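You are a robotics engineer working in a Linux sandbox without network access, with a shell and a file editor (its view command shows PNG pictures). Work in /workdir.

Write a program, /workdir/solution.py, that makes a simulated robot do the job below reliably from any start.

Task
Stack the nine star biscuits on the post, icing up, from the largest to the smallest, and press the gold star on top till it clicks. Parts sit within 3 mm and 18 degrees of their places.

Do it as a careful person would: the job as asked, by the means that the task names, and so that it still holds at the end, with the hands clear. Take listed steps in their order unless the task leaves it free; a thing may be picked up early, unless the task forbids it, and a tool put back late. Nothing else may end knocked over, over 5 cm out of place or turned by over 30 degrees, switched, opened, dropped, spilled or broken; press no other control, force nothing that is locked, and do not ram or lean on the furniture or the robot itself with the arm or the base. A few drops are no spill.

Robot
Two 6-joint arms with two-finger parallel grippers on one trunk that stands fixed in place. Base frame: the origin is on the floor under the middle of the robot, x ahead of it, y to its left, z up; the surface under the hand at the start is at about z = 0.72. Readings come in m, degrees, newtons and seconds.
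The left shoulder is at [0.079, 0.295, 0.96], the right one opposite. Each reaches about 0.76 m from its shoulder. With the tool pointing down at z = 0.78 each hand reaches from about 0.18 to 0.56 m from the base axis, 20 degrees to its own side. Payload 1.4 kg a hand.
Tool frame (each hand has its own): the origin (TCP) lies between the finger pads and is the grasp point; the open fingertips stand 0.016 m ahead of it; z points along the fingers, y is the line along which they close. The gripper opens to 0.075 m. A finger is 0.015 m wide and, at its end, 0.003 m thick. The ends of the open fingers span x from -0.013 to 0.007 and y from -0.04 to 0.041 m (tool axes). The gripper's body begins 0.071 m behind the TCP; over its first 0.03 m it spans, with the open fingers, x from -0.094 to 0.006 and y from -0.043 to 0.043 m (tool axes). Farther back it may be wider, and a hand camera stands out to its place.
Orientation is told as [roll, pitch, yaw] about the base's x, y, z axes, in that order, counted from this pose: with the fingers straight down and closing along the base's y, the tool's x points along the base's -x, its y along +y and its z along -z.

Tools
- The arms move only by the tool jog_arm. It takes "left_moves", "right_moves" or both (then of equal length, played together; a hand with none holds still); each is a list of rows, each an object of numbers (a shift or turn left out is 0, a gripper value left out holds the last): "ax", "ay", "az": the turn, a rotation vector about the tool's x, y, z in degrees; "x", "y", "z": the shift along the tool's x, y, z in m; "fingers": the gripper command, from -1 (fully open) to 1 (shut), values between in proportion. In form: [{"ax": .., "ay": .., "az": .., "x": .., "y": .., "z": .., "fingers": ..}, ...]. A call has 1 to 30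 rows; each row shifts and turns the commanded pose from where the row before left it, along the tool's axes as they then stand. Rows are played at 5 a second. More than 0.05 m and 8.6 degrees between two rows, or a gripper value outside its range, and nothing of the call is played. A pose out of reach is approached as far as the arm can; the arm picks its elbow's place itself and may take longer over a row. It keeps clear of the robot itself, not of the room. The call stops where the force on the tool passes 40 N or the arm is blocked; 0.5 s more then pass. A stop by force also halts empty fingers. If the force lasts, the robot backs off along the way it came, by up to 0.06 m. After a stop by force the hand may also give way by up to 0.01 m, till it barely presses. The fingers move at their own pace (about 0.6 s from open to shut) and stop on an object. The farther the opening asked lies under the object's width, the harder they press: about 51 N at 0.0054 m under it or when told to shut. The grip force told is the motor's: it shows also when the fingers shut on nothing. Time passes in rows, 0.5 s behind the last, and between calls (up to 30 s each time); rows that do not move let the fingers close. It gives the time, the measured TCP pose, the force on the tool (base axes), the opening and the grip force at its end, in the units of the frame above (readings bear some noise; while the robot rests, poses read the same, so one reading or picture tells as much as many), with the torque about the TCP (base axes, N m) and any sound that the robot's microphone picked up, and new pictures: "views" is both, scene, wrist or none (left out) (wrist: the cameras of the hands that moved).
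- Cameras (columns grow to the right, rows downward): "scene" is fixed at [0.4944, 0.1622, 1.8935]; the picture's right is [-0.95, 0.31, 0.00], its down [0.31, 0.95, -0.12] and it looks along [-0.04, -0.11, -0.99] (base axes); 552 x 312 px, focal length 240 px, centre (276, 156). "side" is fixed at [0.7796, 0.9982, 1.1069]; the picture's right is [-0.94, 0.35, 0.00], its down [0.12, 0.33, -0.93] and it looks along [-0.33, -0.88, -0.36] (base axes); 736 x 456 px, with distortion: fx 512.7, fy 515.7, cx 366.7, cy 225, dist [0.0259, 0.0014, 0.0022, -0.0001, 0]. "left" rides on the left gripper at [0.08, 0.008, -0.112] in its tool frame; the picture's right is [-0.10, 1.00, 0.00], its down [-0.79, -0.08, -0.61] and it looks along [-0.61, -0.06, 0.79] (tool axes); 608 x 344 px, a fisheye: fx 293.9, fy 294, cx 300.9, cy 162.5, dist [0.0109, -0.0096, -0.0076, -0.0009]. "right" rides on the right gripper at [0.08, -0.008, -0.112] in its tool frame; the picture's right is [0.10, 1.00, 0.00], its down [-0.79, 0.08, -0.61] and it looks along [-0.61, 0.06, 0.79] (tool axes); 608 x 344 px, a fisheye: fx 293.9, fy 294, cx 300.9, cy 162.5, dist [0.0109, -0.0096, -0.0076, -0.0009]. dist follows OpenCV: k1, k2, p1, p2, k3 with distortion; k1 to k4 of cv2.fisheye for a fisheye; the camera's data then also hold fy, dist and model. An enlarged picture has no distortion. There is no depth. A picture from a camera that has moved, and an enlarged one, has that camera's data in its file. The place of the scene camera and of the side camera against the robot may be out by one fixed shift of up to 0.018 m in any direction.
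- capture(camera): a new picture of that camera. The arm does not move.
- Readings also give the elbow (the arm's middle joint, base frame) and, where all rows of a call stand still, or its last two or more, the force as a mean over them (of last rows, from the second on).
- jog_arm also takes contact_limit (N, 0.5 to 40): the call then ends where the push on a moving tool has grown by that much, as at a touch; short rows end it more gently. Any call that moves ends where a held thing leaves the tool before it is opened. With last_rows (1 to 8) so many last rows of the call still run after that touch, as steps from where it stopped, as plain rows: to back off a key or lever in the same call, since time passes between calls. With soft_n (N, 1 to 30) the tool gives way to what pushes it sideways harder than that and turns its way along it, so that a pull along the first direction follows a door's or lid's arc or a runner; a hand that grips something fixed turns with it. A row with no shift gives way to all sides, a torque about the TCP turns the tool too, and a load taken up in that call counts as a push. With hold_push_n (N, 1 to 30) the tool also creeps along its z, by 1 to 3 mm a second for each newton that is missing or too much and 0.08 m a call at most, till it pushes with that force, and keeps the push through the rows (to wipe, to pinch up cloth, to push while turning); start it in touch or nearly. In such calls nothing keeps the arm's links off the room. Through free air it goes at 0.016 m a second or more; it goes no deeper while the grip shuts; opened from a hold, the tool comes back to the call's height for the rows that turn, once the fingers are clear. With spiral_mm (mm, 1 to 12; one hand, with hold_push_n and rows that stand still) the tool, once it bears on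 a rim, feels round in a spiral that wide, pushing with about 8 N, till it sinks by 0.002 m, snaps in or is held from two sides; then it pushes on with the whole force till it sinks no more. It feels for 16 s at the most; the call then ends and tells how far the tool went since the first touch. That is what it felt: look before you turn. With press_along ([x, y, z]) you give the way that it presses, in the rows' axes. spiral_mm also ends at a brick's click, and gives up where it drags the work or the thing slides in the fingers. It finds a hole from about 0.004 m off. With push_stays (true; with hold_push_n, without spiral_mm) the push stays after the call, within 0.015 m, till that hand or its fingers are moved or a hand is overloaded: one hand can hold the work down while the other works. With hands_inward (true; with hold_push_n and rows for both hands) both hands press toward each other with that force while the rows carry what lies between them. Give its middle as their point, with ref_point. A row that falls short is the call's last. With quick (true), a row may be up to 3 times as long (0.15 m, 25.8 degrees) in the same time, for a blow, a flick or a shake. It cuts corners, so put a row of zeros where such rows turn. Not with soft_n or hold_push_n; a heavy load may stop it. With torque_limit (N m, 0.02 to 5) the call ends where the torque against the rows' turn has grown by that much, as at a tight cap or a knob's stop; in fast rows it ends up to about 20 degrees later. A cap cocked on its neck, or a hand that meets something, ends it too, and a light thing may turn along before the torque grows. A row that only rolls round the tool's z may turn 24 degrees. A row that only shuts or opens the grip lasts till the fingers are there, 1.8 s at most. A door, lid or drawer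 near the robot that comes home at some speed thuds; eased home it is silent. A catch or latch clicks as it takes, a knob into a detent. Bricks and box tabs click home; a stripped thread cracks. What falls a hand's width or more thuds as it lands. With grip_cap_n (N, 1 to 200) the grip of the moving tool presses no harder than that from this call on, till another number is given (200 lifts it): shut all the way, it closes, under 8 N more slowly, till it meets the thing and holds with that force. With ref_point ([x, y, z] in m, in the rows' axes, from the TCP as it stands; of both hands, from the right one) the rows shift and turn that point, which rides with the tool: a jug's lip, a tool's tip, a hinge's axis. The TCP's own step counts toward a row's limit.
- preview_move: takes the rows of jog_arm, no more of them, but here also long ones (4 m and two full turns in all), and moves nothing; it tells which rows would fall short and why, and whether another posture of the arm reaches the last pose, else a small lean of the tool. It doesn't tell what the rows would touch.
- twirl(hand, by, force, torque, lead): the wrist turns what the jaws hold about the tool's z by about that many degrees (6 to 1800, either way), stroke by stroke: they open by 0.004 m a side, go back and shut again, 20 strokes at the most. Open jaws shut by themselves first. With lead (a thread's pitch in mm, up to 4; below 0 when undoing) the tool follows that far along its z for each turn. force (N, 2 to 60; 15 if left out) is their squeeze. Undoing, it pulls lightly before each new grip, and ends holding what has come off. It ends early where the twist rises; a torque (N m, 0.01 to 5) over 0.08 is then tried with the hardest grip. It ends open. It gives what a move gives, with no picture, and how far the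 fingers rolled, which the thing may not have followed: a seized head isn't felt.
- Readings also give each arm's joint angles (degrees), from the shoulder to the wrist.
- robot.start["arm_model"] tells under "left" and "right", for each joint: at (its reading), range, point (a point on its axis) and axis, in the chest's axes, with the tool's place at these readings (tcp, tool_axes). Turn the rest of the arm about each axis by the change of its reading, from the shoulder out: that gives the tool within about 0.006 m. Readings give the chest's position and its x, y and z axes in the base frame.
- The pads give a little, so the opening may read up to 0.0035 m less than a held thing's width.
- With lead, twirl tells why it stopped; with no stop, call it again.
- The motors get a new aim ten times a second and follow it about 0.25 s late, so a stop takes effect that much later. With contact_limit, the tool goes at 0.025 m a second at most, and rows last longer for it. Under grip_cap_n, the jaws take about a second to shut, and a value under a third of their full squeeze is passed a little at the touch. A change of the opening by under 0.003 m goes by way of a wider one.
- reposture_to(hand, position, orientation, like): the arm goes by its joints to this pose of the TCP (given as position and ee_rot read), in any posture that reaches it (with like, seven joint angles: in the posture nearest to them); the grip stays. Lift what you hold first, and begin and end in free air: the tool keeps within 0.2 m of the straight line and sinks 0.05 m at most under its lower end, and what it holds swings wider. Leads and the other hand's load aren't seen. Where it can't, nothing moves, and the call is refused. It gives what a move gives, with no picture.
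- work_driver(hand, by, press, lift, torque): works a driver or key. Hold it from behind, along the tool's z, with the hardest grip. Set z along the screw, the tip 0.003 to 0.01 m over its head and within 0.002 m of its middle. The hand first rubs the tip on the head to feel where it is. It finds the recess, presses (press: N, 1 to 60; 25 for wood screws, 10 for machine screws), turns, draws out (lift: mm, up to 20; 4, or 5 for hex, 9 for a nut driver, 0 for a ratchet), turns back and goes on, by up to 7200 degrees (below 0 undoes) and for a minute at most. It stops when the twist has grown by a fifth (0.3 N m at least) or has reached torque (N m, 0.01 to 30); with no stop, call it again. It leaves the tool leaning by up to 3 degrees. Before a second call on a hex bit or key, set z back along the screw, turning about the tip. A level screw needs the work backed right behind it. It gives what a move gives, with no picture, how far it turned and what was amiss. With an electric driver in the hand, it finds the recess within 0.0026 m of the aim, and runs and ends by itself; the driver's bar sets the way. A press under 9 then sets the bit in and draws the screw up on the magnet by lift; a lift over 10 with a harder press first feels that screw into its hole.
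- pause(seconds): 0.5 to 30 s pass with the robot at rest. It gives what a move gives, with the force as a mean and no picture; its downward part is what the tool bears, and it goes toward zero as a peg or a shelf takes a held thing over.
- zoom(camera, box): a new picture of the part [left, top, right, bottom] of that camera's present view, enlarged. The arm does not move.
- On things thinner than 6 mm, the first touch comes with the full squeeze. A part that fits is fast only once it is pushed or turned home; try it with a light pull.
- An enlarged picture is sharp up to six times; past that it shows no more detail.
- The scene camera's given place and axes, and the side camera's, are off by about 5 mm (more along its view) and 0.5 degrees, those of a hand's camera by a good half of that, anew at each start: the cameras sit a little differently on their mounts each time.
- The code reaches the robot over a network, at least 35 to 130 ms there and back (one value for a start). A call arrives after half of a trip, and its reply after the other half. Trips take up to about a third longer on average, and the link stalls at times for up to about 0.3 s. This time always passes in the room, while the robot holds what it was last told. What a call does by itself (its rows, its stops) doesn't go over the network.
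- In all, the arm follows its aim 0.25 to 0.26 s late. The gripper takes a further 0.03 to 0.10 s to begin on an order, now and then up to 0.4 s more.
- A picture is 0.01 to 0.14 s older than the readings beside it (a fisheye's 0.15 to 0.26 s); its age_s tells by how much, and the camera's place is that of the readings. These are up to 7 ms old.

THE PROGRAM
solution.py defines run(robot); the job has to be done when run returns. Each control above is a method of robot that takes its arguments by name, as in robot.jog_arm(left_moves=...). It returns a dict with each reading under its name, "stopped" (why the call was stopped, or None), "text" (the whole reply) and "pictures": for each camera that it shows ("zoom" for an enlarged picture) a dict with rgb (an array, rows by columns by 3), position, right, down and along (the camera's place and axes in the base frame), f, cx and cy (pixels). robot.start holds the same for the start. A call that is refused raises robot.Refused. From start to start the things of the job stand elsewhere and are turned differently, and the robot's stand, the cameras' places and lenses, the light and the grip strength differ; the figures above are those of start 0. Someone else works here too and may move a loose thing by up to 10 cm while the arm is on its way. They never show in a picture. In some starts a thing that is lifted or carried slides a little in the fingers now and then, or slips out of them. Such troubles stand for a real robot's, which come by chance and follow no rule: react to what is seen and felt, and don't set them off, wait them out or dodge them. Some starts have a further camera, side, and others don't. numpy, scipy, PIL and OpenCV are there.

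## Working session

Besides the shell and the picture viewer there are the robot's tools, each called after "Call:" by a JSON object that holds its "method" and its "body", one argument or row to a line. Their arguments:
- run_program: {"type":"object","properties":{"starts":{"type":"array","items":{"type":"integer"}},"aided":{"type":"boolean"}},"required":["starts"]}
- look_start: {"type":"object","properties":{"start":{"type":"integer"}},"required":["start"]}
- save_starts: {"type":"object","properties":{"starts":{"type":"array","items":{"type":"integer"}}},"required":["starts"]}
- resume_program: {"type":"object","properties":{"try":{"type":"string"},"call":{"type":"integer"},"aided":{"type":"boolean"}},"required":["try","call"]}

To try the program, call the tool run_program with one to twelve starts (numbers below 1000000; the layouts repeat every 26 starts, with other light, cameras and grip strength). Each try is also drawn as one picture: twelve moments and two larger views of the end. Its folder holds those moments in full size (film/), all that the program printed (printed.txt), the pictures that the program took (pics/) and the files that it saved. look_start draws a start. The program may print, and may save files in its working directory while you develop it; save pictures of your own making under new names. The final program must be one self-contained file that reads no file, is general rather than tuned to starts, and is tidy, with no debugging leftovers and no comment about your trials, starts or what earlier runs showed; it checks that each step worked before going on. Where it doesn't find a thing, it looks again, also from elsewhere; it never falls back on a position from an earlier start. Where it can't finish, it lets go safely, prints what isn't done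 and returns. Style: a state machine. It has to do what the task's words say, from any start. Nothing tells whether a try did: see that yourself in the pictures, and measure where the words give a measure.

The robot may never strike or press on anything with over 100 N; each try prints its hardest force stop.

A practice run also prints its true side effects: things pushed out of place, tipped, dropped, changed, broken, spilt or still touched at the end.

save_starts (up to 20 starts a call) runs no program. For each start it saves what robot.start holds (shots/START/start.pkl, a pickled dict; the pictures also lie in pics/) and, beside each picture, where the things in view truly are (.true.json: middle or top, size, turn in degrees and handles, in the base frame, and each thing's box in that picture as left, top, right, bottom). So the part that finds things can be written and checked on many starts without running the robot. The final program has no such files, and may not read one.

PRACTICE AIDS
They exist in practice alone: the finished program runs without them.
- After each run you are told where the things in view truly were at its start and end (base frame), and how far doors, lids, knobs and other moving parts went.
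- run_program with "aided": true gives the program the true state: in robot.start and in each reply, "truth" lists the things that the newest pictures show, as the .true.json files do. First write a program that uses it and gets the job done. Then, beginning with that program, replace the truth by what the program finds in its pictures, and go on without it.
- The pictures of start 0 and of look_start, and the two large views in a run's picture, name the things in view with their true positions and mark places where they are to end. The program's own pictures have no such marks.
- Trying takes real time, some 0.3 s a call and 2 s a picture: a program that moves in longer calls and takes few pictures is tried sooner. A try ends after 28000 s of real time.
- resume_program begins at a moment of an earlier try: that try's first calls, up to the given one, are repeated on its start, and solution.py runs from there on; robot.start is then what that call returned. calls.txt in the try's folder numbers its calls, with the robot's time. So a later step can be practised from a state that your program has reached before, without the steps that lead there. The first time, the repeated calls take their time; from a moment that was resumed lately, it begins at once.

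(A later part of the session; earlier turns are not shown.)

```bash
cd /workdir; cat src/d_arm.py src/g_grips.py
```

```text
# ---------------------------------------------------------------- the arms

FULL_OPENING = 0.075
FINGERTIP = np.array([0.0068, 0.0, 0.016])
FINGERTIP_SPREAD = 0.0034
PAD = np.array([0.0, 0.0, 0.006])
TRAVEL_HEIGHT = 0.935
ELBOW_STOP, ELBOW_PLANNED, ELBOW_EASY = 17.5, 22, 30
FRICTION = np.array([0.08, 0.32, 0.2, 0.22, 0.11, 0.1])     # how far each joint stays behind its command
READINESS = np.array([0.2, 0.09, 0.3, 1.5, 1.0, 1.5])       # how freely each joint is used for fine corrections


class Trouble(Exception):
    """A step did not work."""


def hand_pose(fingertips, azimuth, lean, roll=0.0):
    """The tool's pose with its fingertips at a place, leaning forward from straight down and rolled about its fingers."""
    rot = spin(UP * azimuth) @ spin((0, -lean, 0)) @ TOOL_DOWN @ spin(UP * roll)
    return Pose(fingertips - rot @ FINGERTIP, rot)


def finger_shape(opening):
    """The two fingers as convex pieces in the tool's frame."""
    blade = np.array([(0.007, 0, 0.016), (-0.004, 0, 0.016), (0.007, 0.003, 0.016), (-0.004, 0.003, 0.016),
                      (0.007, 0, -0.045), (-0.06, 0, -0.04), (0.007, 0.022, -0.045), (-0.06, 0.022, -0.04)])
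    return [(blade + (0, opening / 2, 0)) * (1, sign, 1) for sign in (1, -1)]


class Chain:
    """An arm's joints, from the robot's own model of it."""

    def __init__(self, start, side):
        model = start["arm_model"][side]
        chest = Pose(start["chest position"], np.array(start["chest axes"]).T)
        self.used = [i for i, axis in enumerate(model["axis"]) if np.any(axis)]
        self.zero = np.array(model["at"])[self.used]
        self.low, self.high = np.array(model["range"])[self.used].T
        self.points = chest(np.array(model["point"])[self.used])
        axes = np.array(model["axis"])[self.used] @ chest.rot.T
        self.axes = axes / np.linalg.norm(axes, axis=1)[:, None]
        self.tool = chest @ Pose(model["tcp"], Rotation.from_matrix(np.array(model["tool_axes"]).T).as_matrix())
        self.shoulder = self.points[0]
        upper, fore = self.points[2] - self.points[1], self.points[3] - self.points[2]
        self.straight = self.zero[2] - np.degrees(np.arctan2(np.cross(upper, fore) @ self.axes[2], upper @ fore))

    def forward(self, joints):
        """The tool's pose, and each joint's point and axis."""
        rot, shift, points, axes = np.eye(3), np.zeros(3), [], []
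        for point, axis, angle in zip(self.points, self.axes, joints - self.zero):
            points.append(rot @ point + shift)
            axes.append(rot @ axis)
            rot = rot @ spin(axis * angle)
            shift = points[-1] - rot @ point
        return Pose(shift, rot) @ self.tool, np.array(points), np.array(axes)

    def solve(self, pose, joints=None, bend=ELBOW_PLANNED):
        """The joint angles that give a pose with the elbow up and at least so far bent, or None."""
        if joints is None:
            joints = np.array([0.0, 30.0, 90.0, 20.0, 90.0, 0.0])
            swing = azimuth_of(pose.p - self.shoulder) - azimuth_of(self.points[3] - self.shoulder)
            joints[0] = self.zero[0] + wrap(swing) * self.axes[0, 2]
        low = np.maximum(self.low + 2, [-180, -180, self.straight + bend, -180, 15, -180])
        high = np.minimum(self.high - 2, [180, 180, 180, 180, 165, 180])
        for _ in range(25):
            now, points, axes = self.forward(joints)
            error = np.r_[pose.p - now.p, 0.2 * cv2.Rodrigues(pose.rot @ now.rot.T)[0][:, 0]]
            if np.abs(error).max() < 1e-4:
                return joints
            slopes = np.vstack([np.cross(axes, now.p - points).T, 0.2 * axes.T])
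            step = np.degrees(np.linalg.solve(slopes.T @ slopes + 1e-5 * np.eye(6), slopes.T @ error))
            joints, last = np.clip(joints + step * min(1.0, 30 / np.abs(step).max()), low, high), joints
            if np.abs(joints - last).max() < 0.1 * min(np.abs(step).max(), 10):
                break
        return None

    def strain(self, joints):
        """A cost that grows as joints near their ends and the elbow straightens."""
        room = np.minimum(joints - self.low, self.high - joints)
        return float((np.maximum(0, 1 - room / 20) ** 2).sum() + max(0, (self.straight + 45 - joints[2]) / 25) ** 2
                     + ((joints[4] - 90) / 60) ** 2)


class Arm:
    """One arm. `pose` is the tool's pose as read, turned by the error that its camera last showed."""

    def __init__(self, robot, side):
        self.robot, self.side = robot, side
        self.sign = 1 if side == "left" else -1
        self.chain = Chain(robot.start, side)
        self.skew, self.floor = np.eye(3), TABLE + 0.008
        self.heard, self.parked = "", False
        self.note(robot.start)
        self.aim, self.drag = self.reading, np.zeros(6)
        self.lens = robot.start["pictures"][side]
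        self.mount = self.reading.inverse() @ View(self.lens).pose

    def note(self, reply):
        def value(name):
            return np.array(reply[f"{self.side}_{name}"], float)
        self.reading = Pose(value("position"), Rotation.from_euler("xyz", value("ee_rot"), degrees=True).as_matrix() @ TOOL_DOWN)
        self.joints = value("joint angles")[self.chain.used]
        self.opening = float(value("opening"))
        self.heard += str(reply.get("heard") or "")

    @property
    def pose(self):
        return Pose(self.reading.p, self.skew @ self.reading.rot)

    def as_read(self, pose):
        return Pose(pose.p, self.skew.T @ pose.rot)

    def bearing(self, pose):
        return azimuth_of(pose.p - self.chain.shoulder)

    def distance(self, pose):
        return length((pose.p - self.chain.shoulder)[:2])

    def solve(self, pose, joints=None, bend=ELBOW_PLANNED):
        return self.chain.solve(self.as_read(pose), joints, bend)

    def drawn_in(self, aim):
        """An aim brought so near that the elbow stays off its stop, beyond which the hand would plunge."""
        if self.distance(aim) > 0.42:
            for shift in np.arange(0.0, 0.05, 0.0015):
                nearer = aim.shifted(-shift * heading(self.bearing(aim)))
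                if self.chain.solve(nearer, bend=ELBOW_STOP) is not None:
                    return nearer
        return aim

    def joints_for(self, aim):
        """The joint angles for a command, or the present ones if there are none."""
        for start in (self.joints, None):
            if (joints := self.chain.solve(aim, start, 2)) is not None:
                return joints
        return self.joints

    def play(self, rows):
        """Plays rows; tells why they stopped, if they did."""
        self.parked = False
        for first in range(0, len(rows), 30):
            reply = self.robot.jog_arm(**{f"{self.side}_moves": rows[first:first + 30]})
            self.note(reply)
            if reply["stopped"]:
                self.aim = self.reading
                return reply["stopped"]
        return None

    def follow(self, aims, rest=1):
        """Leads the commanded pose through poses that are given as they would be read; a stretched arm rests longer."""
        rows = []
        for aim in map(self.drawn_in, aims):
            start = self.aim
            self.drag = np.clip(self.drag + self.joints_for(aim) - self.joints_for(start), -FRICTION, FRICTION)
            count = int(max(length(aim.p - start.p) / 0.049, start.angle_to(aim) / 8.4)) + 1
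            for index in range(1, count + 1):
                between = start.toward(aim, index / count)
                step = self.aim.inverse() @ between
                rows.append(dict(zip(("x", "y", "z", "ax", "ay", "az"), map(float, (*step.p, *turn_of(step.rot))))))
                self.aim = between
        stretched = self.joints_for(self.aim)[2] < self.chain.straight + 40
        return self.play(rows + [{} for _ in range(rest * (1 + stretched))])

    def line(self, start, end, speed):
        """The rows' poses from one pose to another, swinging about the shoulder."""
        swings = [self.bearing(pose) for pose in (start, end)]
        first, last = (Pose.flat(self.chain.shoulder, swing).inverse() @ pose for swing, pose in zip(swings, (start, end)))
        swing = wrap(swings[1] - swings[0])
        way = np.hypot(length(last.p - first.p), np.radians(swing) * max(first.p[0], last.p[0]))
        elbow = np.radians(abs(self.joints_for(end)[2] - self.joints_for(start)[2]))
        count = int(max(way / speed, 0.26 * elbow / speed, (first.angle_to(last) + abs(swing) / 2) / 40) * 5) + 1
        return [Pose.flat(self.chain.shoulder, swings[0] + swing * part) @ first.toward(last, part)
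                for part in np.arange(1, count + 1) / count]

    def turned(self, turn):
        """The command that turns the joints by some angles; those that turn back have friction to overcome."""
        extra = (FRICTION * np.sign(turn) - self.drag) * np.clip(np.abs(turn) / 0.15 - 0.3, 0, 1)
        return self.chain.forward(self.joints_for(self.aim) + turn + extra)[0]

    def with_lag(self, pose):
        """The command that would bring the tool to a pose if the arm lagged as it does now."""
        lag = self.aim.rot @ self.reading.rot.T
        aim = Pose(pose.p + self.aim.p - self.reading.p, lag @ self.as_read(pose).rot)
        joints = self.chain.solve(aim, self.joints, 2)
        return aim if joints is None else self.turned(joints - self.joints_for(self.aim))

    def nudged(self, goal, point):
        """The command that closes a small gap at a point of the tool, mostly by the wrist, whose friction matters least."""
        now, points, axes = self.chain.forward(self.joints)
        slopes = np.vstack([np.radians(np.cross(axes, now(point) - points).T) / 0.0005, axes.T])
        error = np.r_[(goal(point) - self.pose(point)) / 0.0005, turn_of(goal.rot @ self.pose.rot.T)]
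        return self.turned(np.linalg.solve(slopes.T @ slopes + np.diag(READINESS ** -2.0), slopes.T @ error))

    def slide(self, goal, speed=0.1, rest=1):
        """Goes straight to a pose near by; tells why it stopped, if it did."""
        return self.follow(self.line(self.aim, self.with_lag(goal), speed), rest)

    def raised(self, pose):
        """A pose lifted to the travelling height, and drawn in or pushed out as far as the reach demands."""
        outward = heading(self.bearing(pose))
        for shift in (0.0, -0.02, -0.04, 0.02, -0.06, 0.04, -0.09):
            high = pose.shifted(UP * max(0.0, TRAVEL_HEIGHT - pose.p[2]) + shift * outward)
            if self.solve(high, bend=ELBOW_EASY) is not None:
                return high
        return pose.shifted(UP * max(0.0, TRAVEL_HEIGHT - pose.p[2]))

    def travel(self, goal, speed=0.22):
        """Goes to a pose above everything on the table, or straight if it is close."""
        if self.solve(goal) is None:
            raise Trouble(f"the {self.side} arm cannot reach there")
        close = length((goal.p - self.pose.p)[:2]) < 0.04 and self.pose.angle_to(goal) < 20
        sag = UP * np.clip(self.aim.p[2] - self.reading.p[2], 0.003, 0.012)
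        aims = [self.aim]
        for corner in [goal] if close else [self.raised(self.pose), self.raised(goal), goal]:
            corner = self.as_read(corner).shifted(sag)
            if length(corner.p - aims[-1].p) > 0.002 or corner.angle_to(aims[-1]) > 1:
                aims += self.line(aims[-1], corner, speed / 2 if close else speed)
        stopped = self.follow(aims[1:], 2)
        if stopped or length(self.pose.p - goal.p) > 0.04:
            self.aim = self.reading
            raise Trouble(f"the {self.side} arm did not get there: {stopped}")

    def reach(self, goal, speed, within, tries, point=FINGERTIP):
        """Slides to a pose and closes the gap that friction leaves at a point, without bearing on anything hard; gives the gap."""
        stopped, start = self.slide(goal, speed), self.aim.p
        for attempt in range(tries):
            aim = self.nudged(goal, point)
            there = length(goal(point) - self.pose(point)) < within * (1 + attempt / 5) and self.pose.angle_to(goal) < 2.0
            if stopped or there or length(aim.p - start) > 0.025:
                break
            stopped = self.follow([aim])
        return length(goal(point) - self.pose(point))

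    def relax(self):
        """Stops bearing on anything."""
        self.follow([self.reading], 2)

    def set_opening(self, opening):
        """Moves the fingers and waits till they rest."""
        rows = [{"fingers": float(np.clip(1 - 2 * opening / FULL_OPENING, -1, 1))}, {}]
        for _ in range(3):
            last = self.opening
            self.play(rows)
            if abs(self.opening - opening) < 0.0008 or abs(self.opening - last) < 0.0005:
                break
            rows = [{}]

    def park(self):
        """Goes out of the other arm's way and out of the overhead camera's view of the table."""
        if not self.parked:
            self.travel(hand_pose(np.array([0.10, 0.55 * self.sign, 0.97]), 80 * self.sign, 20))
            self.parked = True

    def look(self, point, radius):
        """An enlarged picture of a ball round a point, from the hand's camera."""
        camera = self.pose @ self.mount
        wide = View(self.lens, camera)
        half = np.clip(wide.f * np.arctan(radius / length(point - camera.p)), 45, wide.size.min() / 2)
        box = wide.box(wide.project(point)[0], half)
        return View(self.robot.zoom(camera=self.side, box=box)["pictures"]["zoom"], camera)

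    def fingers_in(self, view):
        return hulls_of(view, self.pose, finger_shape(self.opening))

    def level_by(self, seen, height=0.0):
        """Takes a thing that stands level at a height over the table as the measure of the readings; gives its pose anew."""
        in_tool = self.pose.inverse() @ seen
        self.skew = aligning(seen.rot[:, 2]) @ self.skew
        self.floor = (self.pose @ in_tool).p[2] - height
        return self.pose @ in_tool

    def calibrate(self):
        """Finds where the camera truly sits on the hand, from the fingertips in its picture."""
        view = self.look(self.pose(FINGERTIP), 0.06)
        light = view.colours.light
        rays = []
        for sign in (1, -1):
            expected = view.project(self.pose(FINGERTIP + (0, sign * (self.opening + FINGERTIP_SPREAD) / 2, 0)))[0]
            left, top = np.maximum(np.round(expected - 50).astype(int), 0)
            patch = light[top:top + 130, left:left + 100]
            dark, bright = np.percentile(patch[-25:], 5), np.median(patch[:15])
            finger = [blob for blob in blobs(patch < (dark + bright) / 2, 200) if blob[:, 1].max() > len(patch) - 1]
            if len(finger) != 1 or finger[0][:, 1].min() < 2 or bright < 1.8 * dark:
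                return False
            highest = finger[0][:, 1].min()
            tip = finger[0][finger[0][:, 1] < highest + 3, 0].mean() + left, highest + top - 0.5
            rays.append(view.rays(tip)[0] @ self.pose.rot)
        rays = [ray / ray[2] for ray in rays]
        depth = (self.opening + FINGERTIP_SPREAD) / (rays[0][1] - rays[1][1])
        place = FINGERTIP - depth * (rays[0] + rays[1]) / 2
        if length(place - self.mount.p) > 0.015:
            return False
        self.mount = Pose(place, self.mount.rot)
        return True



# ---------------------------------------------------------------- ways to take a part

HOLE_DEPTH, HOLE_SPREAD = 0.005, 0.0105
HOOK_DEPTH, EASY_REACH = 0.002, 0.675
STAR_OPENING = 0.045

# The hand comes along an azimuth and leans forward. For a far part it also rolls, which lifts its
# camera off the table, and stops short of the part's middle.
Way = namedtuple("Way", "arm azimuth lean roll short", defaults=(0.0, 0.0))


def in_hole(biscuit, way):
    """The hand with its shut fingertips in a biscuit's hole."""
    twice = np.radians(2 * way.lean)
    back, down = 0.0012 + HOLE_DEPTH * np.cos(twice), HOLE_DEPTH * np.sin(twice)
    return hand_pose(biscuit.p - back * heading(way.azimuth) - down * UP, way.azimuth, way.lean)


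def hooked(biscuit, way):
    """The rolled hand with the lowest corner of its shut fingertips in a biscuit's hole."""
    pose = hand_pose(biscuit.p - way.short * heading(way.azimuth) - HOOK_DEPTH * UP, way.azimuth, way.lean, way.roll)
    return pose.shifted(pose.rot[:, 1] * np.sign(pose.rot[2, 1]) * FINGERTIP_SPREAD)


def on_star(star, way):
    """The hand with its pads at the gold star's plate, clear of the socket."""
    rot = hand_pose(np.zeros(3), way.azimuth, way.lean, way.roll).rot
    along = heading(way.azimuth + wrap(star.yaw - way.azimuth, 180))
    return Pose(star.p + UP * (0.033 + 0.05 * way.short) - way.short * along - rot @ PAD, rot)


def between_pads(star, hand):
    """The gold star's pose in the tool's frame once the closing fingers have turned it flat."""
    star = hand.inverse() @ star
    across = np.array([0.0, np.sign(star.rot[1, 1]), 0.0])
    flat = Pose(PAD, aligning(star.rot[:, 1], across)) @ star.shifted(-PAD)
    return Pose(flat.p * (1, 0, 1), flat.rot)


def overlooking(part, way):
    return before(hand_pose(part.p, way.azimuth, way.lean), way, way.short, 0.075)


def before(pose, way, back=0.02, rise=0.05):
    """Where the hand stops to look before it goes on to a pose."""
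    return pose.shifted(UP * rise - back * heading(way.azimuth))


def cheapest(offers, cost_of):
    """Of (cost, way) pairs, the way that costs least with a further cost added; None if none will do."""
    least, best = np.inf, None
    for cost, way in sorted(offers, key=lambda offer: offer[0]):
        if cost < least and (cost := cost + cost_of(way)) < least:
            least, best = cost, way
    return best


def way_to_post(table, arm, lean):
    """The cost and the way of bringing a biscuit to the post along one of the post's corners."""
    stand = table.stand
    nearest = stand.yaw + 60 * np.floor((arm.bearing(stand) - stand.yaw) / 60)
    ways = [Way(arm, azimuth, lean) for azimuth in (nearest, nearest + 60)]
    costs = [table.cost(arm, [in_hole(Pose(stand(UP * (POST_TOP + z))), way) for z in (0.06, 0.025)], stand.p[2]) for way in ways]
    return min(costs), ways[int(np.argmin(costs))]


def way_to_pin(table, way):
    """The cost and the way of bringing the gold star, held as in a way, to the pin."""
    stand, offers = table.stand, []
    for aside in (0, -20, 20):
        turned = way._replace(azimuth=way.arm.bearing(stand) + aside)
        poses = [on_star(Pose.flat(stand(UP * z), turned.azimuth), turned) for z in (STAR_SEAT, POST_TOP + 0.02)]
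        offers.append((table.cost(way.arm, poses, stand.p[2]) + abs(aside) / 40, turned))
    return min(offers, key=lambda offer: offer[0])


def way_to_look(table, part, arms):
    """The best way to look at a part from above."""
    offers = [(((lean - 36) / 15) ** 2 + abs(aside) / 100 + 5 * back, Way(arm, arm.bearing(part.pose) + aside, lean, short=back))
              for arm, lean, aside, back in itertools.product(arms, (36, 46, 54), (0, -35, 35), (0.03, 0.06, 0.09))]
    return cheapest(offers, lambda way: table.cost(way.arm, [overlooking(part.pose, way)], TABLE))


def way_to_biscuit(table, part, arms, busy, azimuth=None):
    """The best way to take the next biscuit by its hole, along one of the hole's corners and rather near an azimuth."""
    biscuit, offers = part.pose, []
    corner = biscuit.yaw + hole_turn(table.count)
    for arm, lean in itertools.product(arms, (30, 36, 42, 48, 52)):
        if arm.distance(biscuit) < 0.72:
            fixed = way_to_post(table, arm, lean)[0] + ((lean - 41) / 10) ** 2 + 0.3 * (arm is not busy)
            nearest = arm.bearing(biscuit) + wrap(corner - arm.bearing(biscuit), 60)
            for askew, sixth in itertools.product((0, -10, 10, -20, 20), (0, -1, 1)):
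                way = Way(arm, nearest + 60 * sixth + askew, lean)
                offers.append((fixed + (askew / 14) ** 2 + 2 * (azimuth is not None and abs(way.azimuth - azimuth) > 25), way))
    return cheapest(offers, lambda way: table.cost(
        way.arm, [in_hole(biscuit, way), before(in_hole(biscuit, way), way)], biscuit.p[2] - THICK, part))


def way_to_hook(table, part, arm):
    """The best way to hook a far biscuit's hole: the steeper the finger's underside, the better it holds."""
    biscuit = part.pose
    choices = itertools.product(range(50, 67, 2), (-30, 30, -45, 45, -60, 60, -72, 72), (0.003, 0.005), (0, -15, 15))
    offers = [((lean + 17 * np.sin(np.radians(abs(roll)))) / 2 + 200 * short + abs(aside) / 30,
               Way(arm, arm.bearing(biscuit) + aside, lean, roll, short)) for lean, roll, short, aside in choices]

    def cost_of(way):
        hook = hooked(biscuit, way)
        poses = [hook, before(hook, way, 0.0, 0.025), before(hook, way, 0.03, 0.0)]
        return table.cost(arm, poses, biscuit.p[2] - THICK, part)
    return cheapest(offers, cost_of)


def pull_for(table, part, way, slant):
    """The shift that draws a hooked biscuit nearer, slanting to the side that has more room."""
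    def room(shift):
        others = [patch.pose for patch in table.biscuits + table.bare if patch is not part] + [table.stand]
        return min(0.12, *(apart(part.pose.shifted(shift), other) for other in others)) - 0.1 * way.arm.distance(part.pose.shifted(shift))
    distance = np.clip(way.arm.distance(part.pose) - EASY_REACH, 0.02, 0.035)
    return max((-distance * heading(way.azimuth + side * slant) for side in (1, -1)), key=room)


def way_to_star(table, part, arms, busy):
    """The best way to take the gold star by its flat sides; closing fingers turn it to suit them."""
    star, offers = part.pose, []
    for arm, lean in itertools.product(arms, (24, 32, 40, 48, 54, 58, 62, 66)):
        if arm.distance(star) < 0.78:
            fixed = way_to_pin(table, Way(arm, 0.0, lean))[0] + ((lean - 36) / 15) ** 2 + 0.3 * (arm is not busy)
            stretches = itertools.product((0, -30, 30, -45, 45), (0.0, 0.008, 0.014, 0.018, 0.022)) if lean > 50 else [(0, 0.0)]
            for (roll, short), aside in itertools.product(stretches, range(-30, 31, 10) if lean > 50 else range(-100, 101, 10)):
                way = Way(arm, arm.bearing(star) + aside, lean, roll, short)
                askew = np.degrees(np.arccos(min(1.0, abs(on_star(star, way).rot[:, 1] @ star.rot[:, 1]))))
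                if askew < 65:
                    offers.append((fixed + (askew / 25) ** 2 + 200 * short + abs(roll) / 30, way))
    return cheapest(offers, lambda way: table.cost(
        way.arm, [on_star(star, way), before(on_star(star, way), way, 0.03, 0.04)], star.p[2], part))
```

```bash
cd /workdir; cat src/h_job.py
```

```text
# ---------------------------------------------------------------- the job

TRIES = 14      # at each part
LOSSES = 3      # a part that leaves the fingers so often is caught on something, which more tugs would drag along


class Job:
    """The state machine: each state does one step, checks it and gives the next state."""

    def __init__(self, robot):
        self.robot, self.table = robot, Table()
        self.arms = [Arm(robot, side) for side in ("left", "right")]
        self.way = Way(self.arms[0], 0.0, 0.0)
        self.part = None        # the part that is due, as the table lists it
        self.held = None        # its pose in the tool's frame while it is held
        self.origin = None      # the way it was taken and the hand's pose then
        self.released = False   # it was let go on the post and has yet to be seen there
        self.tries, self.pulls, self.losses = 0, 0, 0

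    @property
    def arm(self):
        return self.way.arm

    @property
    def at_star(self):
        return self.table.count == COUNT

    @property
    def name(self):
        return "the gold star" if self.at_star else f"biscuit {self.table.count + 1}"

    def run(self):
        state = self.prepare
        while state:
            try:
                state = state()
            except (Trouble, self.robot.Refused) as trouble:
                print(f"{state.__name__}: {trouble}")
                self.tries += 1
                if state in (self.give_up, self.leave):
                    state = self.leave if state == self.give_up else None
                else:
                    state = self.recover if self.tries < TRIES else self.give_up

    def take(self, way):
        """Gives the table to the arm of a way."""
        if way is None:
            raise Trouble(f"{self.name} is out of reach")
        for arm in self.arms:
            if arm is not way.arm:
                arm.park()
        self.way = way

    # Finding one's way

    def prepare(self):
        """Measures where each hand's camera sits."""
        for arm in self.arms:
            arm.set_opening(FULL_OPENING)
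            for reach, lean in ((0.5, 55), (0.42, 30), (0.56, 62)):
                arm.travel(hand_pose(np.array([reach, 0.3 * arm.sign, 0.95]), 0, lean))
                if arm.calibrate():
                    break
            arm.park()
        return self.survey

    def survey(self):
        """Looks at the table from overhead, with the arms out of the way."""
        for arm in self.arms:
            arm.park()
        self.table.survey(self.robot)
        return self.inspect if self.table.stand else self.search

    def search(self):
        """Looks over the table with the hands' cameras for what the overhead camera does not show."""
        table = self.table
        for arm, (azimuth, reach) in itertools.product(self.arms, ((-35, 0.3), (0, 0.24), (30, 0.26), (10, 0.46), (-22, 0.48))):
            self.take(Way(arm, azimuth * arm.sign, 0))
            place = arm.chain.shoulder * (1, 1, 0) + reach * heading(self.way.azimuth)
            arm.set_opening(0.0)
            arm.travel(hand_pose(place + UP * 0.95, self.way.azimuth, 0))
            table.take_missing(arm.look(place + 0.12 * heading(self.way.azimuth) + UP * TABLE, 0.3))
            if table.stand and table.next_part():
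                return self.inspect
        self.tries += 3
        raise Trouble(f"{self.name if table.stand else 'the stand'} is nowhere to be seen")

    def lookout(self):
        """The hand's pose from which its camera sees the top of the stack and the post."""
        azimuth, lean = self.way.azimuth, self.way.lean
        camera = (hand_pose(np.zeros(3), 0, lean) @ self.arm.mount).p
        height = POST_TOP + (0.055 if self.at_star else 0.04)
        radius = tip_radius(max(self.table.count - 1, 0))
        away = (height + camera[2] - stack_top(self.table.count)) * np.tan(np.radians(min(lean + 7, 68))) + 0.8 * radius
        back = np.clip(away + camera[0], 0.04, 0.16)
        return hand_pose(self.table.stand.p + UP * height - back * heading(azimuth), azimuth, lean)

    def look_at_stand(self):
        return self.arm.look(self.table.stand(UP * 0.1), 0.15)

    def see_post_yaw(self):
        arm, table = self.arm, self.table
        view = arm.look(table.stand(UP * 0.03), 0.03)
        yaw = post_yaw(view, table.stand, arm.fingers_in(view))
        if yaw is not None:
            table.stand = Pose.flat(table.stand.p, yaw)

    def inspect(self):
        """Looks at the stand from near by, and counts whether a biscuit that was let go lies on it."""
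        table = self.table
        arm = min(self.arms, key=lambda arm: arm.distance(table.stand))
        self.take(Way(arm, arm.bearing(table.stand) + (0, 25, -25)[self.tries // 2 % 3], 30))
        arm.travel(self.lookout())
        view = self.look_at_stand()
        counts = [table.count] + [table.count + 1] * (self.released and not self.at_star)
        fits = {count: fit_stand(view, count, table.stand, 0.05, arm.fingers_in(view)) for count in counts}
        count = max(counts, key=lambda count: sum(fits[count].shares) if fits[count] else 0)
        if fits[count] is None:
            table.stand = table.stand if table.count else None
            raise Trouble("the stand is not where it was seen")
        table.stand = arm.level_by(fits[count].pose)
        if count > table.count:
            self.count_in()
        if table.count == 0:
            self.see_post_yaw()
        return self.verify if self.released and self.at_star and table.star() is None else self.choose

    def choose(self):
        """Turns to the next part."""
        table = self.table
        self.part, self.tries = table.next_part(), self.tries + 1
        if self.tries > TRIES:
            return self.give_up
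        if self.part is None:
            return self.search if table.fresh else self.survey
        table.fresh = False
        way = None if self.at_star else way_to_biscuit(table, self.part, self.arms, self.arm)
        self.take(way or way_to_look(table, self.part, self.arms))
        self.part.pose.p[2] = self.arm.floor + (0.0 if self.at_star else THICK)
        return self.approach if way else self.scout

    def scout(self):
        """Looks from near by at a part for which the overhead camera shows no way."""
        self.arm.travel(overlooking(self.part.pose, self.way))
        if self.at_star:
            self.arm.set_opening(STAR_OPENING)
            self.see_star(0.04, range(0, 180, 30))
            return self.approach_star
        self.see_biscuit(0.04)
        way = way_to_biscuit(self.table, self.part, [self.arm], self.arm)
        self.way = way or self.way
        return self.approach if way else self.pull

    # The biscuits

    def see_biscuit(self, reach, identify=False):
        rank = self.table.count
        view = self.arm.look(self.part.pose.p, tip_radius(rank) + reach + 0.005)
        seen = find_biscuit(view, rank, self.part.pose, reach, self.arm.fingers_in(view))
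        if seen is None or (identify and rank_of(view, rank, seen, self.arm.fingers_in(view)) != rank):
            raise Trouble(f"{self.name} is not where it was seen")
        self.part.pose = self.arm.level_by(seen, THICK)

    def approach(self):
        """Stops above the biscuit, makes sure of it and settles how to take it."""
        arm, expected = self.arm, self.part.pose
        arm.travel(before(in_hole(expected, self.way), self.way))
        self.see_biscuit(0.04, identify=True)
        way = way_to_biscuit(self.table, self.part, [arm], arm, self.way.azimuth)
        if way is None or self.tries >= TRIES:
            return self.choose
        settled = abs(way.azimuth - self.way.azimuth) <= 25 and apart(expected, self.part.pose) < 0.03
        self.way, self.tries = way, self.tries + (not settled)
        return self.pick if settled else self.approach

    def pull(self):
        """Hooks a far biscuit's hole with a fingertip and draws it nearer; each further pull slants more and bears down harder."""
        arm = self.arm
        self.take(way := way_to_hook(self.table, self.part, arm))
        arm.set_opening(0.0)
        arm.travel(before(hooked(self.part.pose, way), way, 0.02, 0.055))
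        self.see_biscuit(0.02)
        self.take(way := way_to_hook(self.table, self.part, arm))
        arm.reach(before(hooked(self.part.pose, way), way, 0.0, 0.022), 0.06, 0.003, 3)
        self.see_biscuit(0.01)
        hook, shift = hooked(self.part.pose, way), pull_for(self.table, self.part, way, min(25 * self.pulls, 45))
        arm.reach(hook, 0.03, 0.0012, 5)
        self.pulls += 1
        pressing = arm.aim.shifted(-UP * min(0.008 * self.pulls, 0.024))
        arm.follow([pressing] + arm.line(pressing, pressing.shifted(shift), 0.025))
        arm.relax()
        self.part.pose = self.part.pose.shifted(shift / 2)
        arm.reach(before(arm.pose, way, 0.005, 0.055), 0.08, 0.01, 2)
        self.see_biscuit(0.03)
        if way_to_biscuit(self.table, self.part, self.arms, arm) or self.pulls > 6:
            return self.choose
        return self.pull

    def pick(self):
        """Puts the shut fingertips in the hole and spreads them, which spares the brittle points."""
        arm, way = self.arm, self.way
        arm.set_opening(0.0)
        arm.reach(before(in_hole(self.part.pose, way), way, 0.0, 0.016 + max(0, way.lean - 44) * 0.0015), 0.1, 0.003, 1)
        self.see_biscuit(0.01)
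        grip = in_hole(self.part.pose, way)
        arm.reach(grip, 0.03, 0.0009, 5)
        arm.set_opening(HOLE_SPREAD)
        if not self.holding():
            self.let_go()
            raise Trouble(f"the fingertips missed the hole of {self.name}")
        self.held = grip.inverse() @ Pose.flat(self.part.pose.p - UP * 0.001, way.azimuth + hole_turn(self.table.count))
        self.origin, self.released = (way, grip), False
        arm.slide(before(arm.pose, way, 0.005, 0.025), 0.06, 0)
        return self.carry

    def holding(self):
        """Whether the fingers' opening is that of the grip on the part."""
        return 0.003 < self.arm.opening < 0.011 if self.at_star else 0.004 < self.arm.opening < HOLE_SPREAD - 0.0018

    def let_go(self):
        self.held = None
        self.arm.set_opening(STAR_OPENING if self.at_star else 0.002)

    def hand_for(self, height):
        """The hand's pose that holds the part level on the post's axis, a biscuit with its hole turned to suit."""
        yaw = (hand_pose(np.zeros(3), self.way.azimuth, self.way.lean, self.way.roll) @ self.held).yaw
        if not self.at_star:
            yaw += wrap((self.table.stand @ seat(self.table.count)).yaw - yaw, 60)
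        return Pose.flat(self.table.stand.p + UP * height, yaw) @ self.held.inverse()

    def see_held(self, view):
        """Finds how the part sits in the hand now; gives the outlines of both."""
        arm, rank = self.arm, self.table.count
        if not self.holding():
            raise Trouble(f"{self.name} slipped from the fingers")
        fingers, guess = arm.fingers_in(view), arm.pose @ self.held
        seen = find_star(view, guess, 0.0, fingers, turn_sway=0.3) if self.at_star else find_held_biscuit(view, rank, guess, fingers)
        if seen is not None:
            self.held = arm.pose.inverse() @ seen
        return fingers + hulls_of(view, arm.pose @ self.held, STAR_SHAPE if self.at_star else biscuit_shape(rank))

    def carry(self):
        """Brings the part to where the hand's camera sees it together with the stand."""
        arm, table, expected = self.arm, self.table, self.table.stand
        _, self.way = way_to_pin(table, self.way) if self.at_star else way_to_post(table, arm, self.way.lean)
        arm.travel(self.lookout(), 0.16)
        view = self.look_at_stand()
        stand = find_stand(view, table.count, table.stand, 0.05, self.see_held(view))
        if stand is None:
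            raise Trouble("the stand is not where it was seen")
        table.stand = arm.level_by(stand)
        if apart(table.stand, expected) > 0.035 and self.tries < TRIES:
            self.tries += 1
            return self.carry
        return self.crown if self.at_star else self.thread

    def thread(self):
        """Lowers the hole over the pin and lets the biscuit slide down the post."""
        arm, table = self.arm, self.table
        arm.slide(self.hand_for(POST_TOP + THICK + 0.01 + 0.6 * tip_radius(table.count)), rest=2)
        view = arm.look(table.stand(UP * (POST_TOP + 0.015)), 0.065)
        stand = find_pin(view, table.count, table.stand, self.see_held(view))
        if stand is None:
            raise Trouble("the pin is not under the biscuit")
        table.stand = Pose.flat(stand(UP * POST_TOP) - UP * POST_TOP, table.stand.yaw)
        for _ in range(4):
            arm.reach(self.hand_for(POST_TOP + THICK + 0.003), 0.06, 0.001, 4)
            view = arm.look(table.stand(UP * (POST_TOP - 0.005)), 0.06)
            aside = post_aside(view, table.count, table.stand, self.see_held(view))
            if aside is None:
                raise Trouble("the post is not under the biscuit")
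            table.stand = table.stand.shifted(aside)
            if apart(arm.pose @ self.held, table.stand) < 0.0018:
                break
        if arm.reach(self.hand_for(POST_TOP + 0.0055), 0.025, 0.0012, 5) > 0.003 or not self.holding():
            raise Trouble("the hole did not go over the pin")
        self.let_go()
        self.released = True
        return self.check

    def check(self):
        """Makes sure that the biscuit lies on the stack."""
        arm, table = self.arm, self.table
        arm.travel(self.lookout())
        view = self.look_at_stand()
        stand = find_stand(view, table.count + 1, table.stand, 0.015, arm.fingers_in(view))
        stand = stand and arm.level_by(stand)
        if stand is None or abs(stand.p[2] - table.stand.p[2]) > 0.006 or abs(wrap(stand.yaw - table.stand.yaw, 60)) > 24:
            raise Trouble(f"{self.name} does not lie on the stack")
        table.stand = stand
        self.count_in()
        return self.choose

    def count_in(self):
        table = self.table
        table.count, table.biscuits = table.count + 1, [patch for patch in table.biscuits if patch is not self.part]
        table.shunned, self.released, self.tries, self.pulls, self.losses = [], False, 0, 0, 0

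    # The gold star

    def see_star(self, reach, turns=(0,)):
        view = self.arm.look(self.part.pose(UP * 0.022), 0.03 + reach)
        seen = find_star(view, self.part.pose, reach, self.arm.fingers_in(view), turns)
        if seen is None or seen.tilt > 15:
            raise Trouble("the gold star does not stand where it was seen")
        self.part.pose = self.arm.level_by(seen)

    def approach_star(self):
        self.take(way := way_to_star(self.table, self.part, self.arms, self.arm))
        self.arm.travel(before(on_star(self.part.pose, way), way, 0.03, 0.04))
        self.arm.set_opening(STAR_OPENING)
        self.see_star(0.03)
        return self.pick_star

    def pick_star(self):
        """Takes the gold star by the flat sides of its plate."""
        arm, way = self.arm, self.way
        arm.reach(before(on_star(self.part.pose, way), way, 0.005, 0.008), 0.08, 0.003, 1)
        self.see_star(0.01, (0, -10, 10))
        if arm.reach(on_star(self.part.pose, way), 0.04, 0.001, 8) > 0.004:
            raise Trouble("the fingers did not get to the gold star")
        hand = arm.pose
        arm.set_opening(0.012)
        arm.set_opening(0.0)
        if not self.holding():
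            self.let_go()
            raise Trouble("the fingers did not take the gold star flat")
        self.held, self.origin, self.released = between_pads(self.part.pose, hand), (way, hand), False
        arm.slide(before(arm.pose, way, 0.01, 0.03), 0.06, 0)
        return self.carry

    def crown(self):
        """Brings the gold star's socket right over the pin."""
        arm, table = self.arm, self.table
        arm.slide(self.hand_for(POST_TOP + 0.025), rest=2)
        for _ in range(6):
            view = arm.look(table.stand(UP * POST_TOP), 0.045)
            hidden = self.see_held(view)
            stand = find_stand(view, COUNT, table.stand, 0.01, hidden) or find_pin(view, COUNT, table.stand, hidden)
            if stand is None:
                raise Trouble("the pin is not under the gold star")
            table.stand = arm.level_by(stand @ Pose(UP * POST_TOP), POST_TOP) @ Pose(-UP * POST_TOP)
            off = (arm.pose @ self.held).p - table.stand(UP * (POST_TOP + 0.005))
            if length(off[:2]) < 0.001 and abs(off[2]) < 0.004:
                break
            arm.reach(self.hand_for(POST_TOP + 0.005), 0.04, 0.0006, 4, self.held.p)
        return self.press

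    def press(self):
        """Presses the gold star down in small steps till it clicks."""
        arm, table = self.arm, self.table
        arm.heard, lag = "", arm.aim.p[2] - arm.reading.p[2]
        while not any(sound in arm.heard for sound in ("snap", "click")):
            height = (arm.pose @ self.held).p[2] - table.stand.p[2]
            pressed = lag - (arm.aim.p[2] - arm.reading.p[2])
            if pressed > (0.025 if height > POST_TOP - 0.004 else 0.06) or height < STAR_SEAT - 0.012 or not self.holding():
                raise Trouble("the gold star did not click")
            if arm.slide(self.hand_for(height - 0.003), 0.03):
                raise Trouble("the gold star did not go over the pin")
        arm.slide(self.hand_for(STAR_SEAT - 0.003), 0.03)
        arm.relax()
        self.let_go()
        self.released = True
        arm.slide(before(arm.pose, self.way, 0.03, 0.03), 0.06, 0)
        return self.verify

    def verify(self):
        """Makes sure that the gold star stands on the post by itself."""
        arm, table = self.arm, self.table
        self.way = self.way._replace(lean=min(self.way.lean, 45))
        arm.travel(self.lookout())
        view = arm.look(table.stand(UP * POST_TOP), 0.05)
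        seated = Pose.flat(table.stand(UP * STAR_SEAT), self.way.azimuth)
        star = find_star(view, seated, 0.01, arm.fingers_in(view), range(0, 180, 30))
        if star is None or star.tilt > 12 or apart(star, seated) > 0.012 or abs(star.p[2] - seated.p[2]) > 0.007:
            raise Trouble("the gold star does not show on the post")
        print("The nine biscuits are stacked and the gold star has clicked.")
        return self.leave

    # Setbacks and the end

    def back_off(self):
        """Lifts the hand straight up, with the part if it still holds it and else with nothing."""
        arm = self.arm
        if not arm.parked:
            arm.relax()
            if self.held and not self.holding():
                self.losses += 1
                self.let_go()
            if arm.pose.p[2] < TRAVEL_HEIGHT - 0.01:
                arm.slide(arm.pose.shifted(UP * 0.03), 0.05)

    def recover(self):
        self.table.shunned.append(self.way)
        self.back_off()
        if self.losses >= LOSSES:
            return self.give_up
        return self.relocate if self.held else self.survey

    def relocate(self):
        """Holds the part aside, over the table, while the overhead camera finds the stand again."""
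        arm, table = self.arm, self.table
        arm.travel(hand_pose(np.array([0.44, 0.45 * arm.sign, 0.94]), 22 * arm.sign, self.way.lean), 0.16)
        table.survey(self.robot, parts=False)
        return self.carry

    def give_up(self):
        """Says what is left to do and puts back what the hand holds."""
        stacked = self.table.count
        print(f"Not done: {stacked} of {COUNT} biscuits are stacked, and the gold star was not seen clicked on the post.")
        self.back_off()
        if self.held:
            self.way, hand = self.origin
            self.arm.travel(before(hand, self.way, 0.0, 0.04), 0.16)
            self.arm.reach(hand.shifted(UP * 0.001), 0.03, 0.002, 4)
            self.let_go()
        return self.leave

    def leave(self):
        for arm in self.arms:
            arm.park()


def run(robot):
    Job(robot).run()
```

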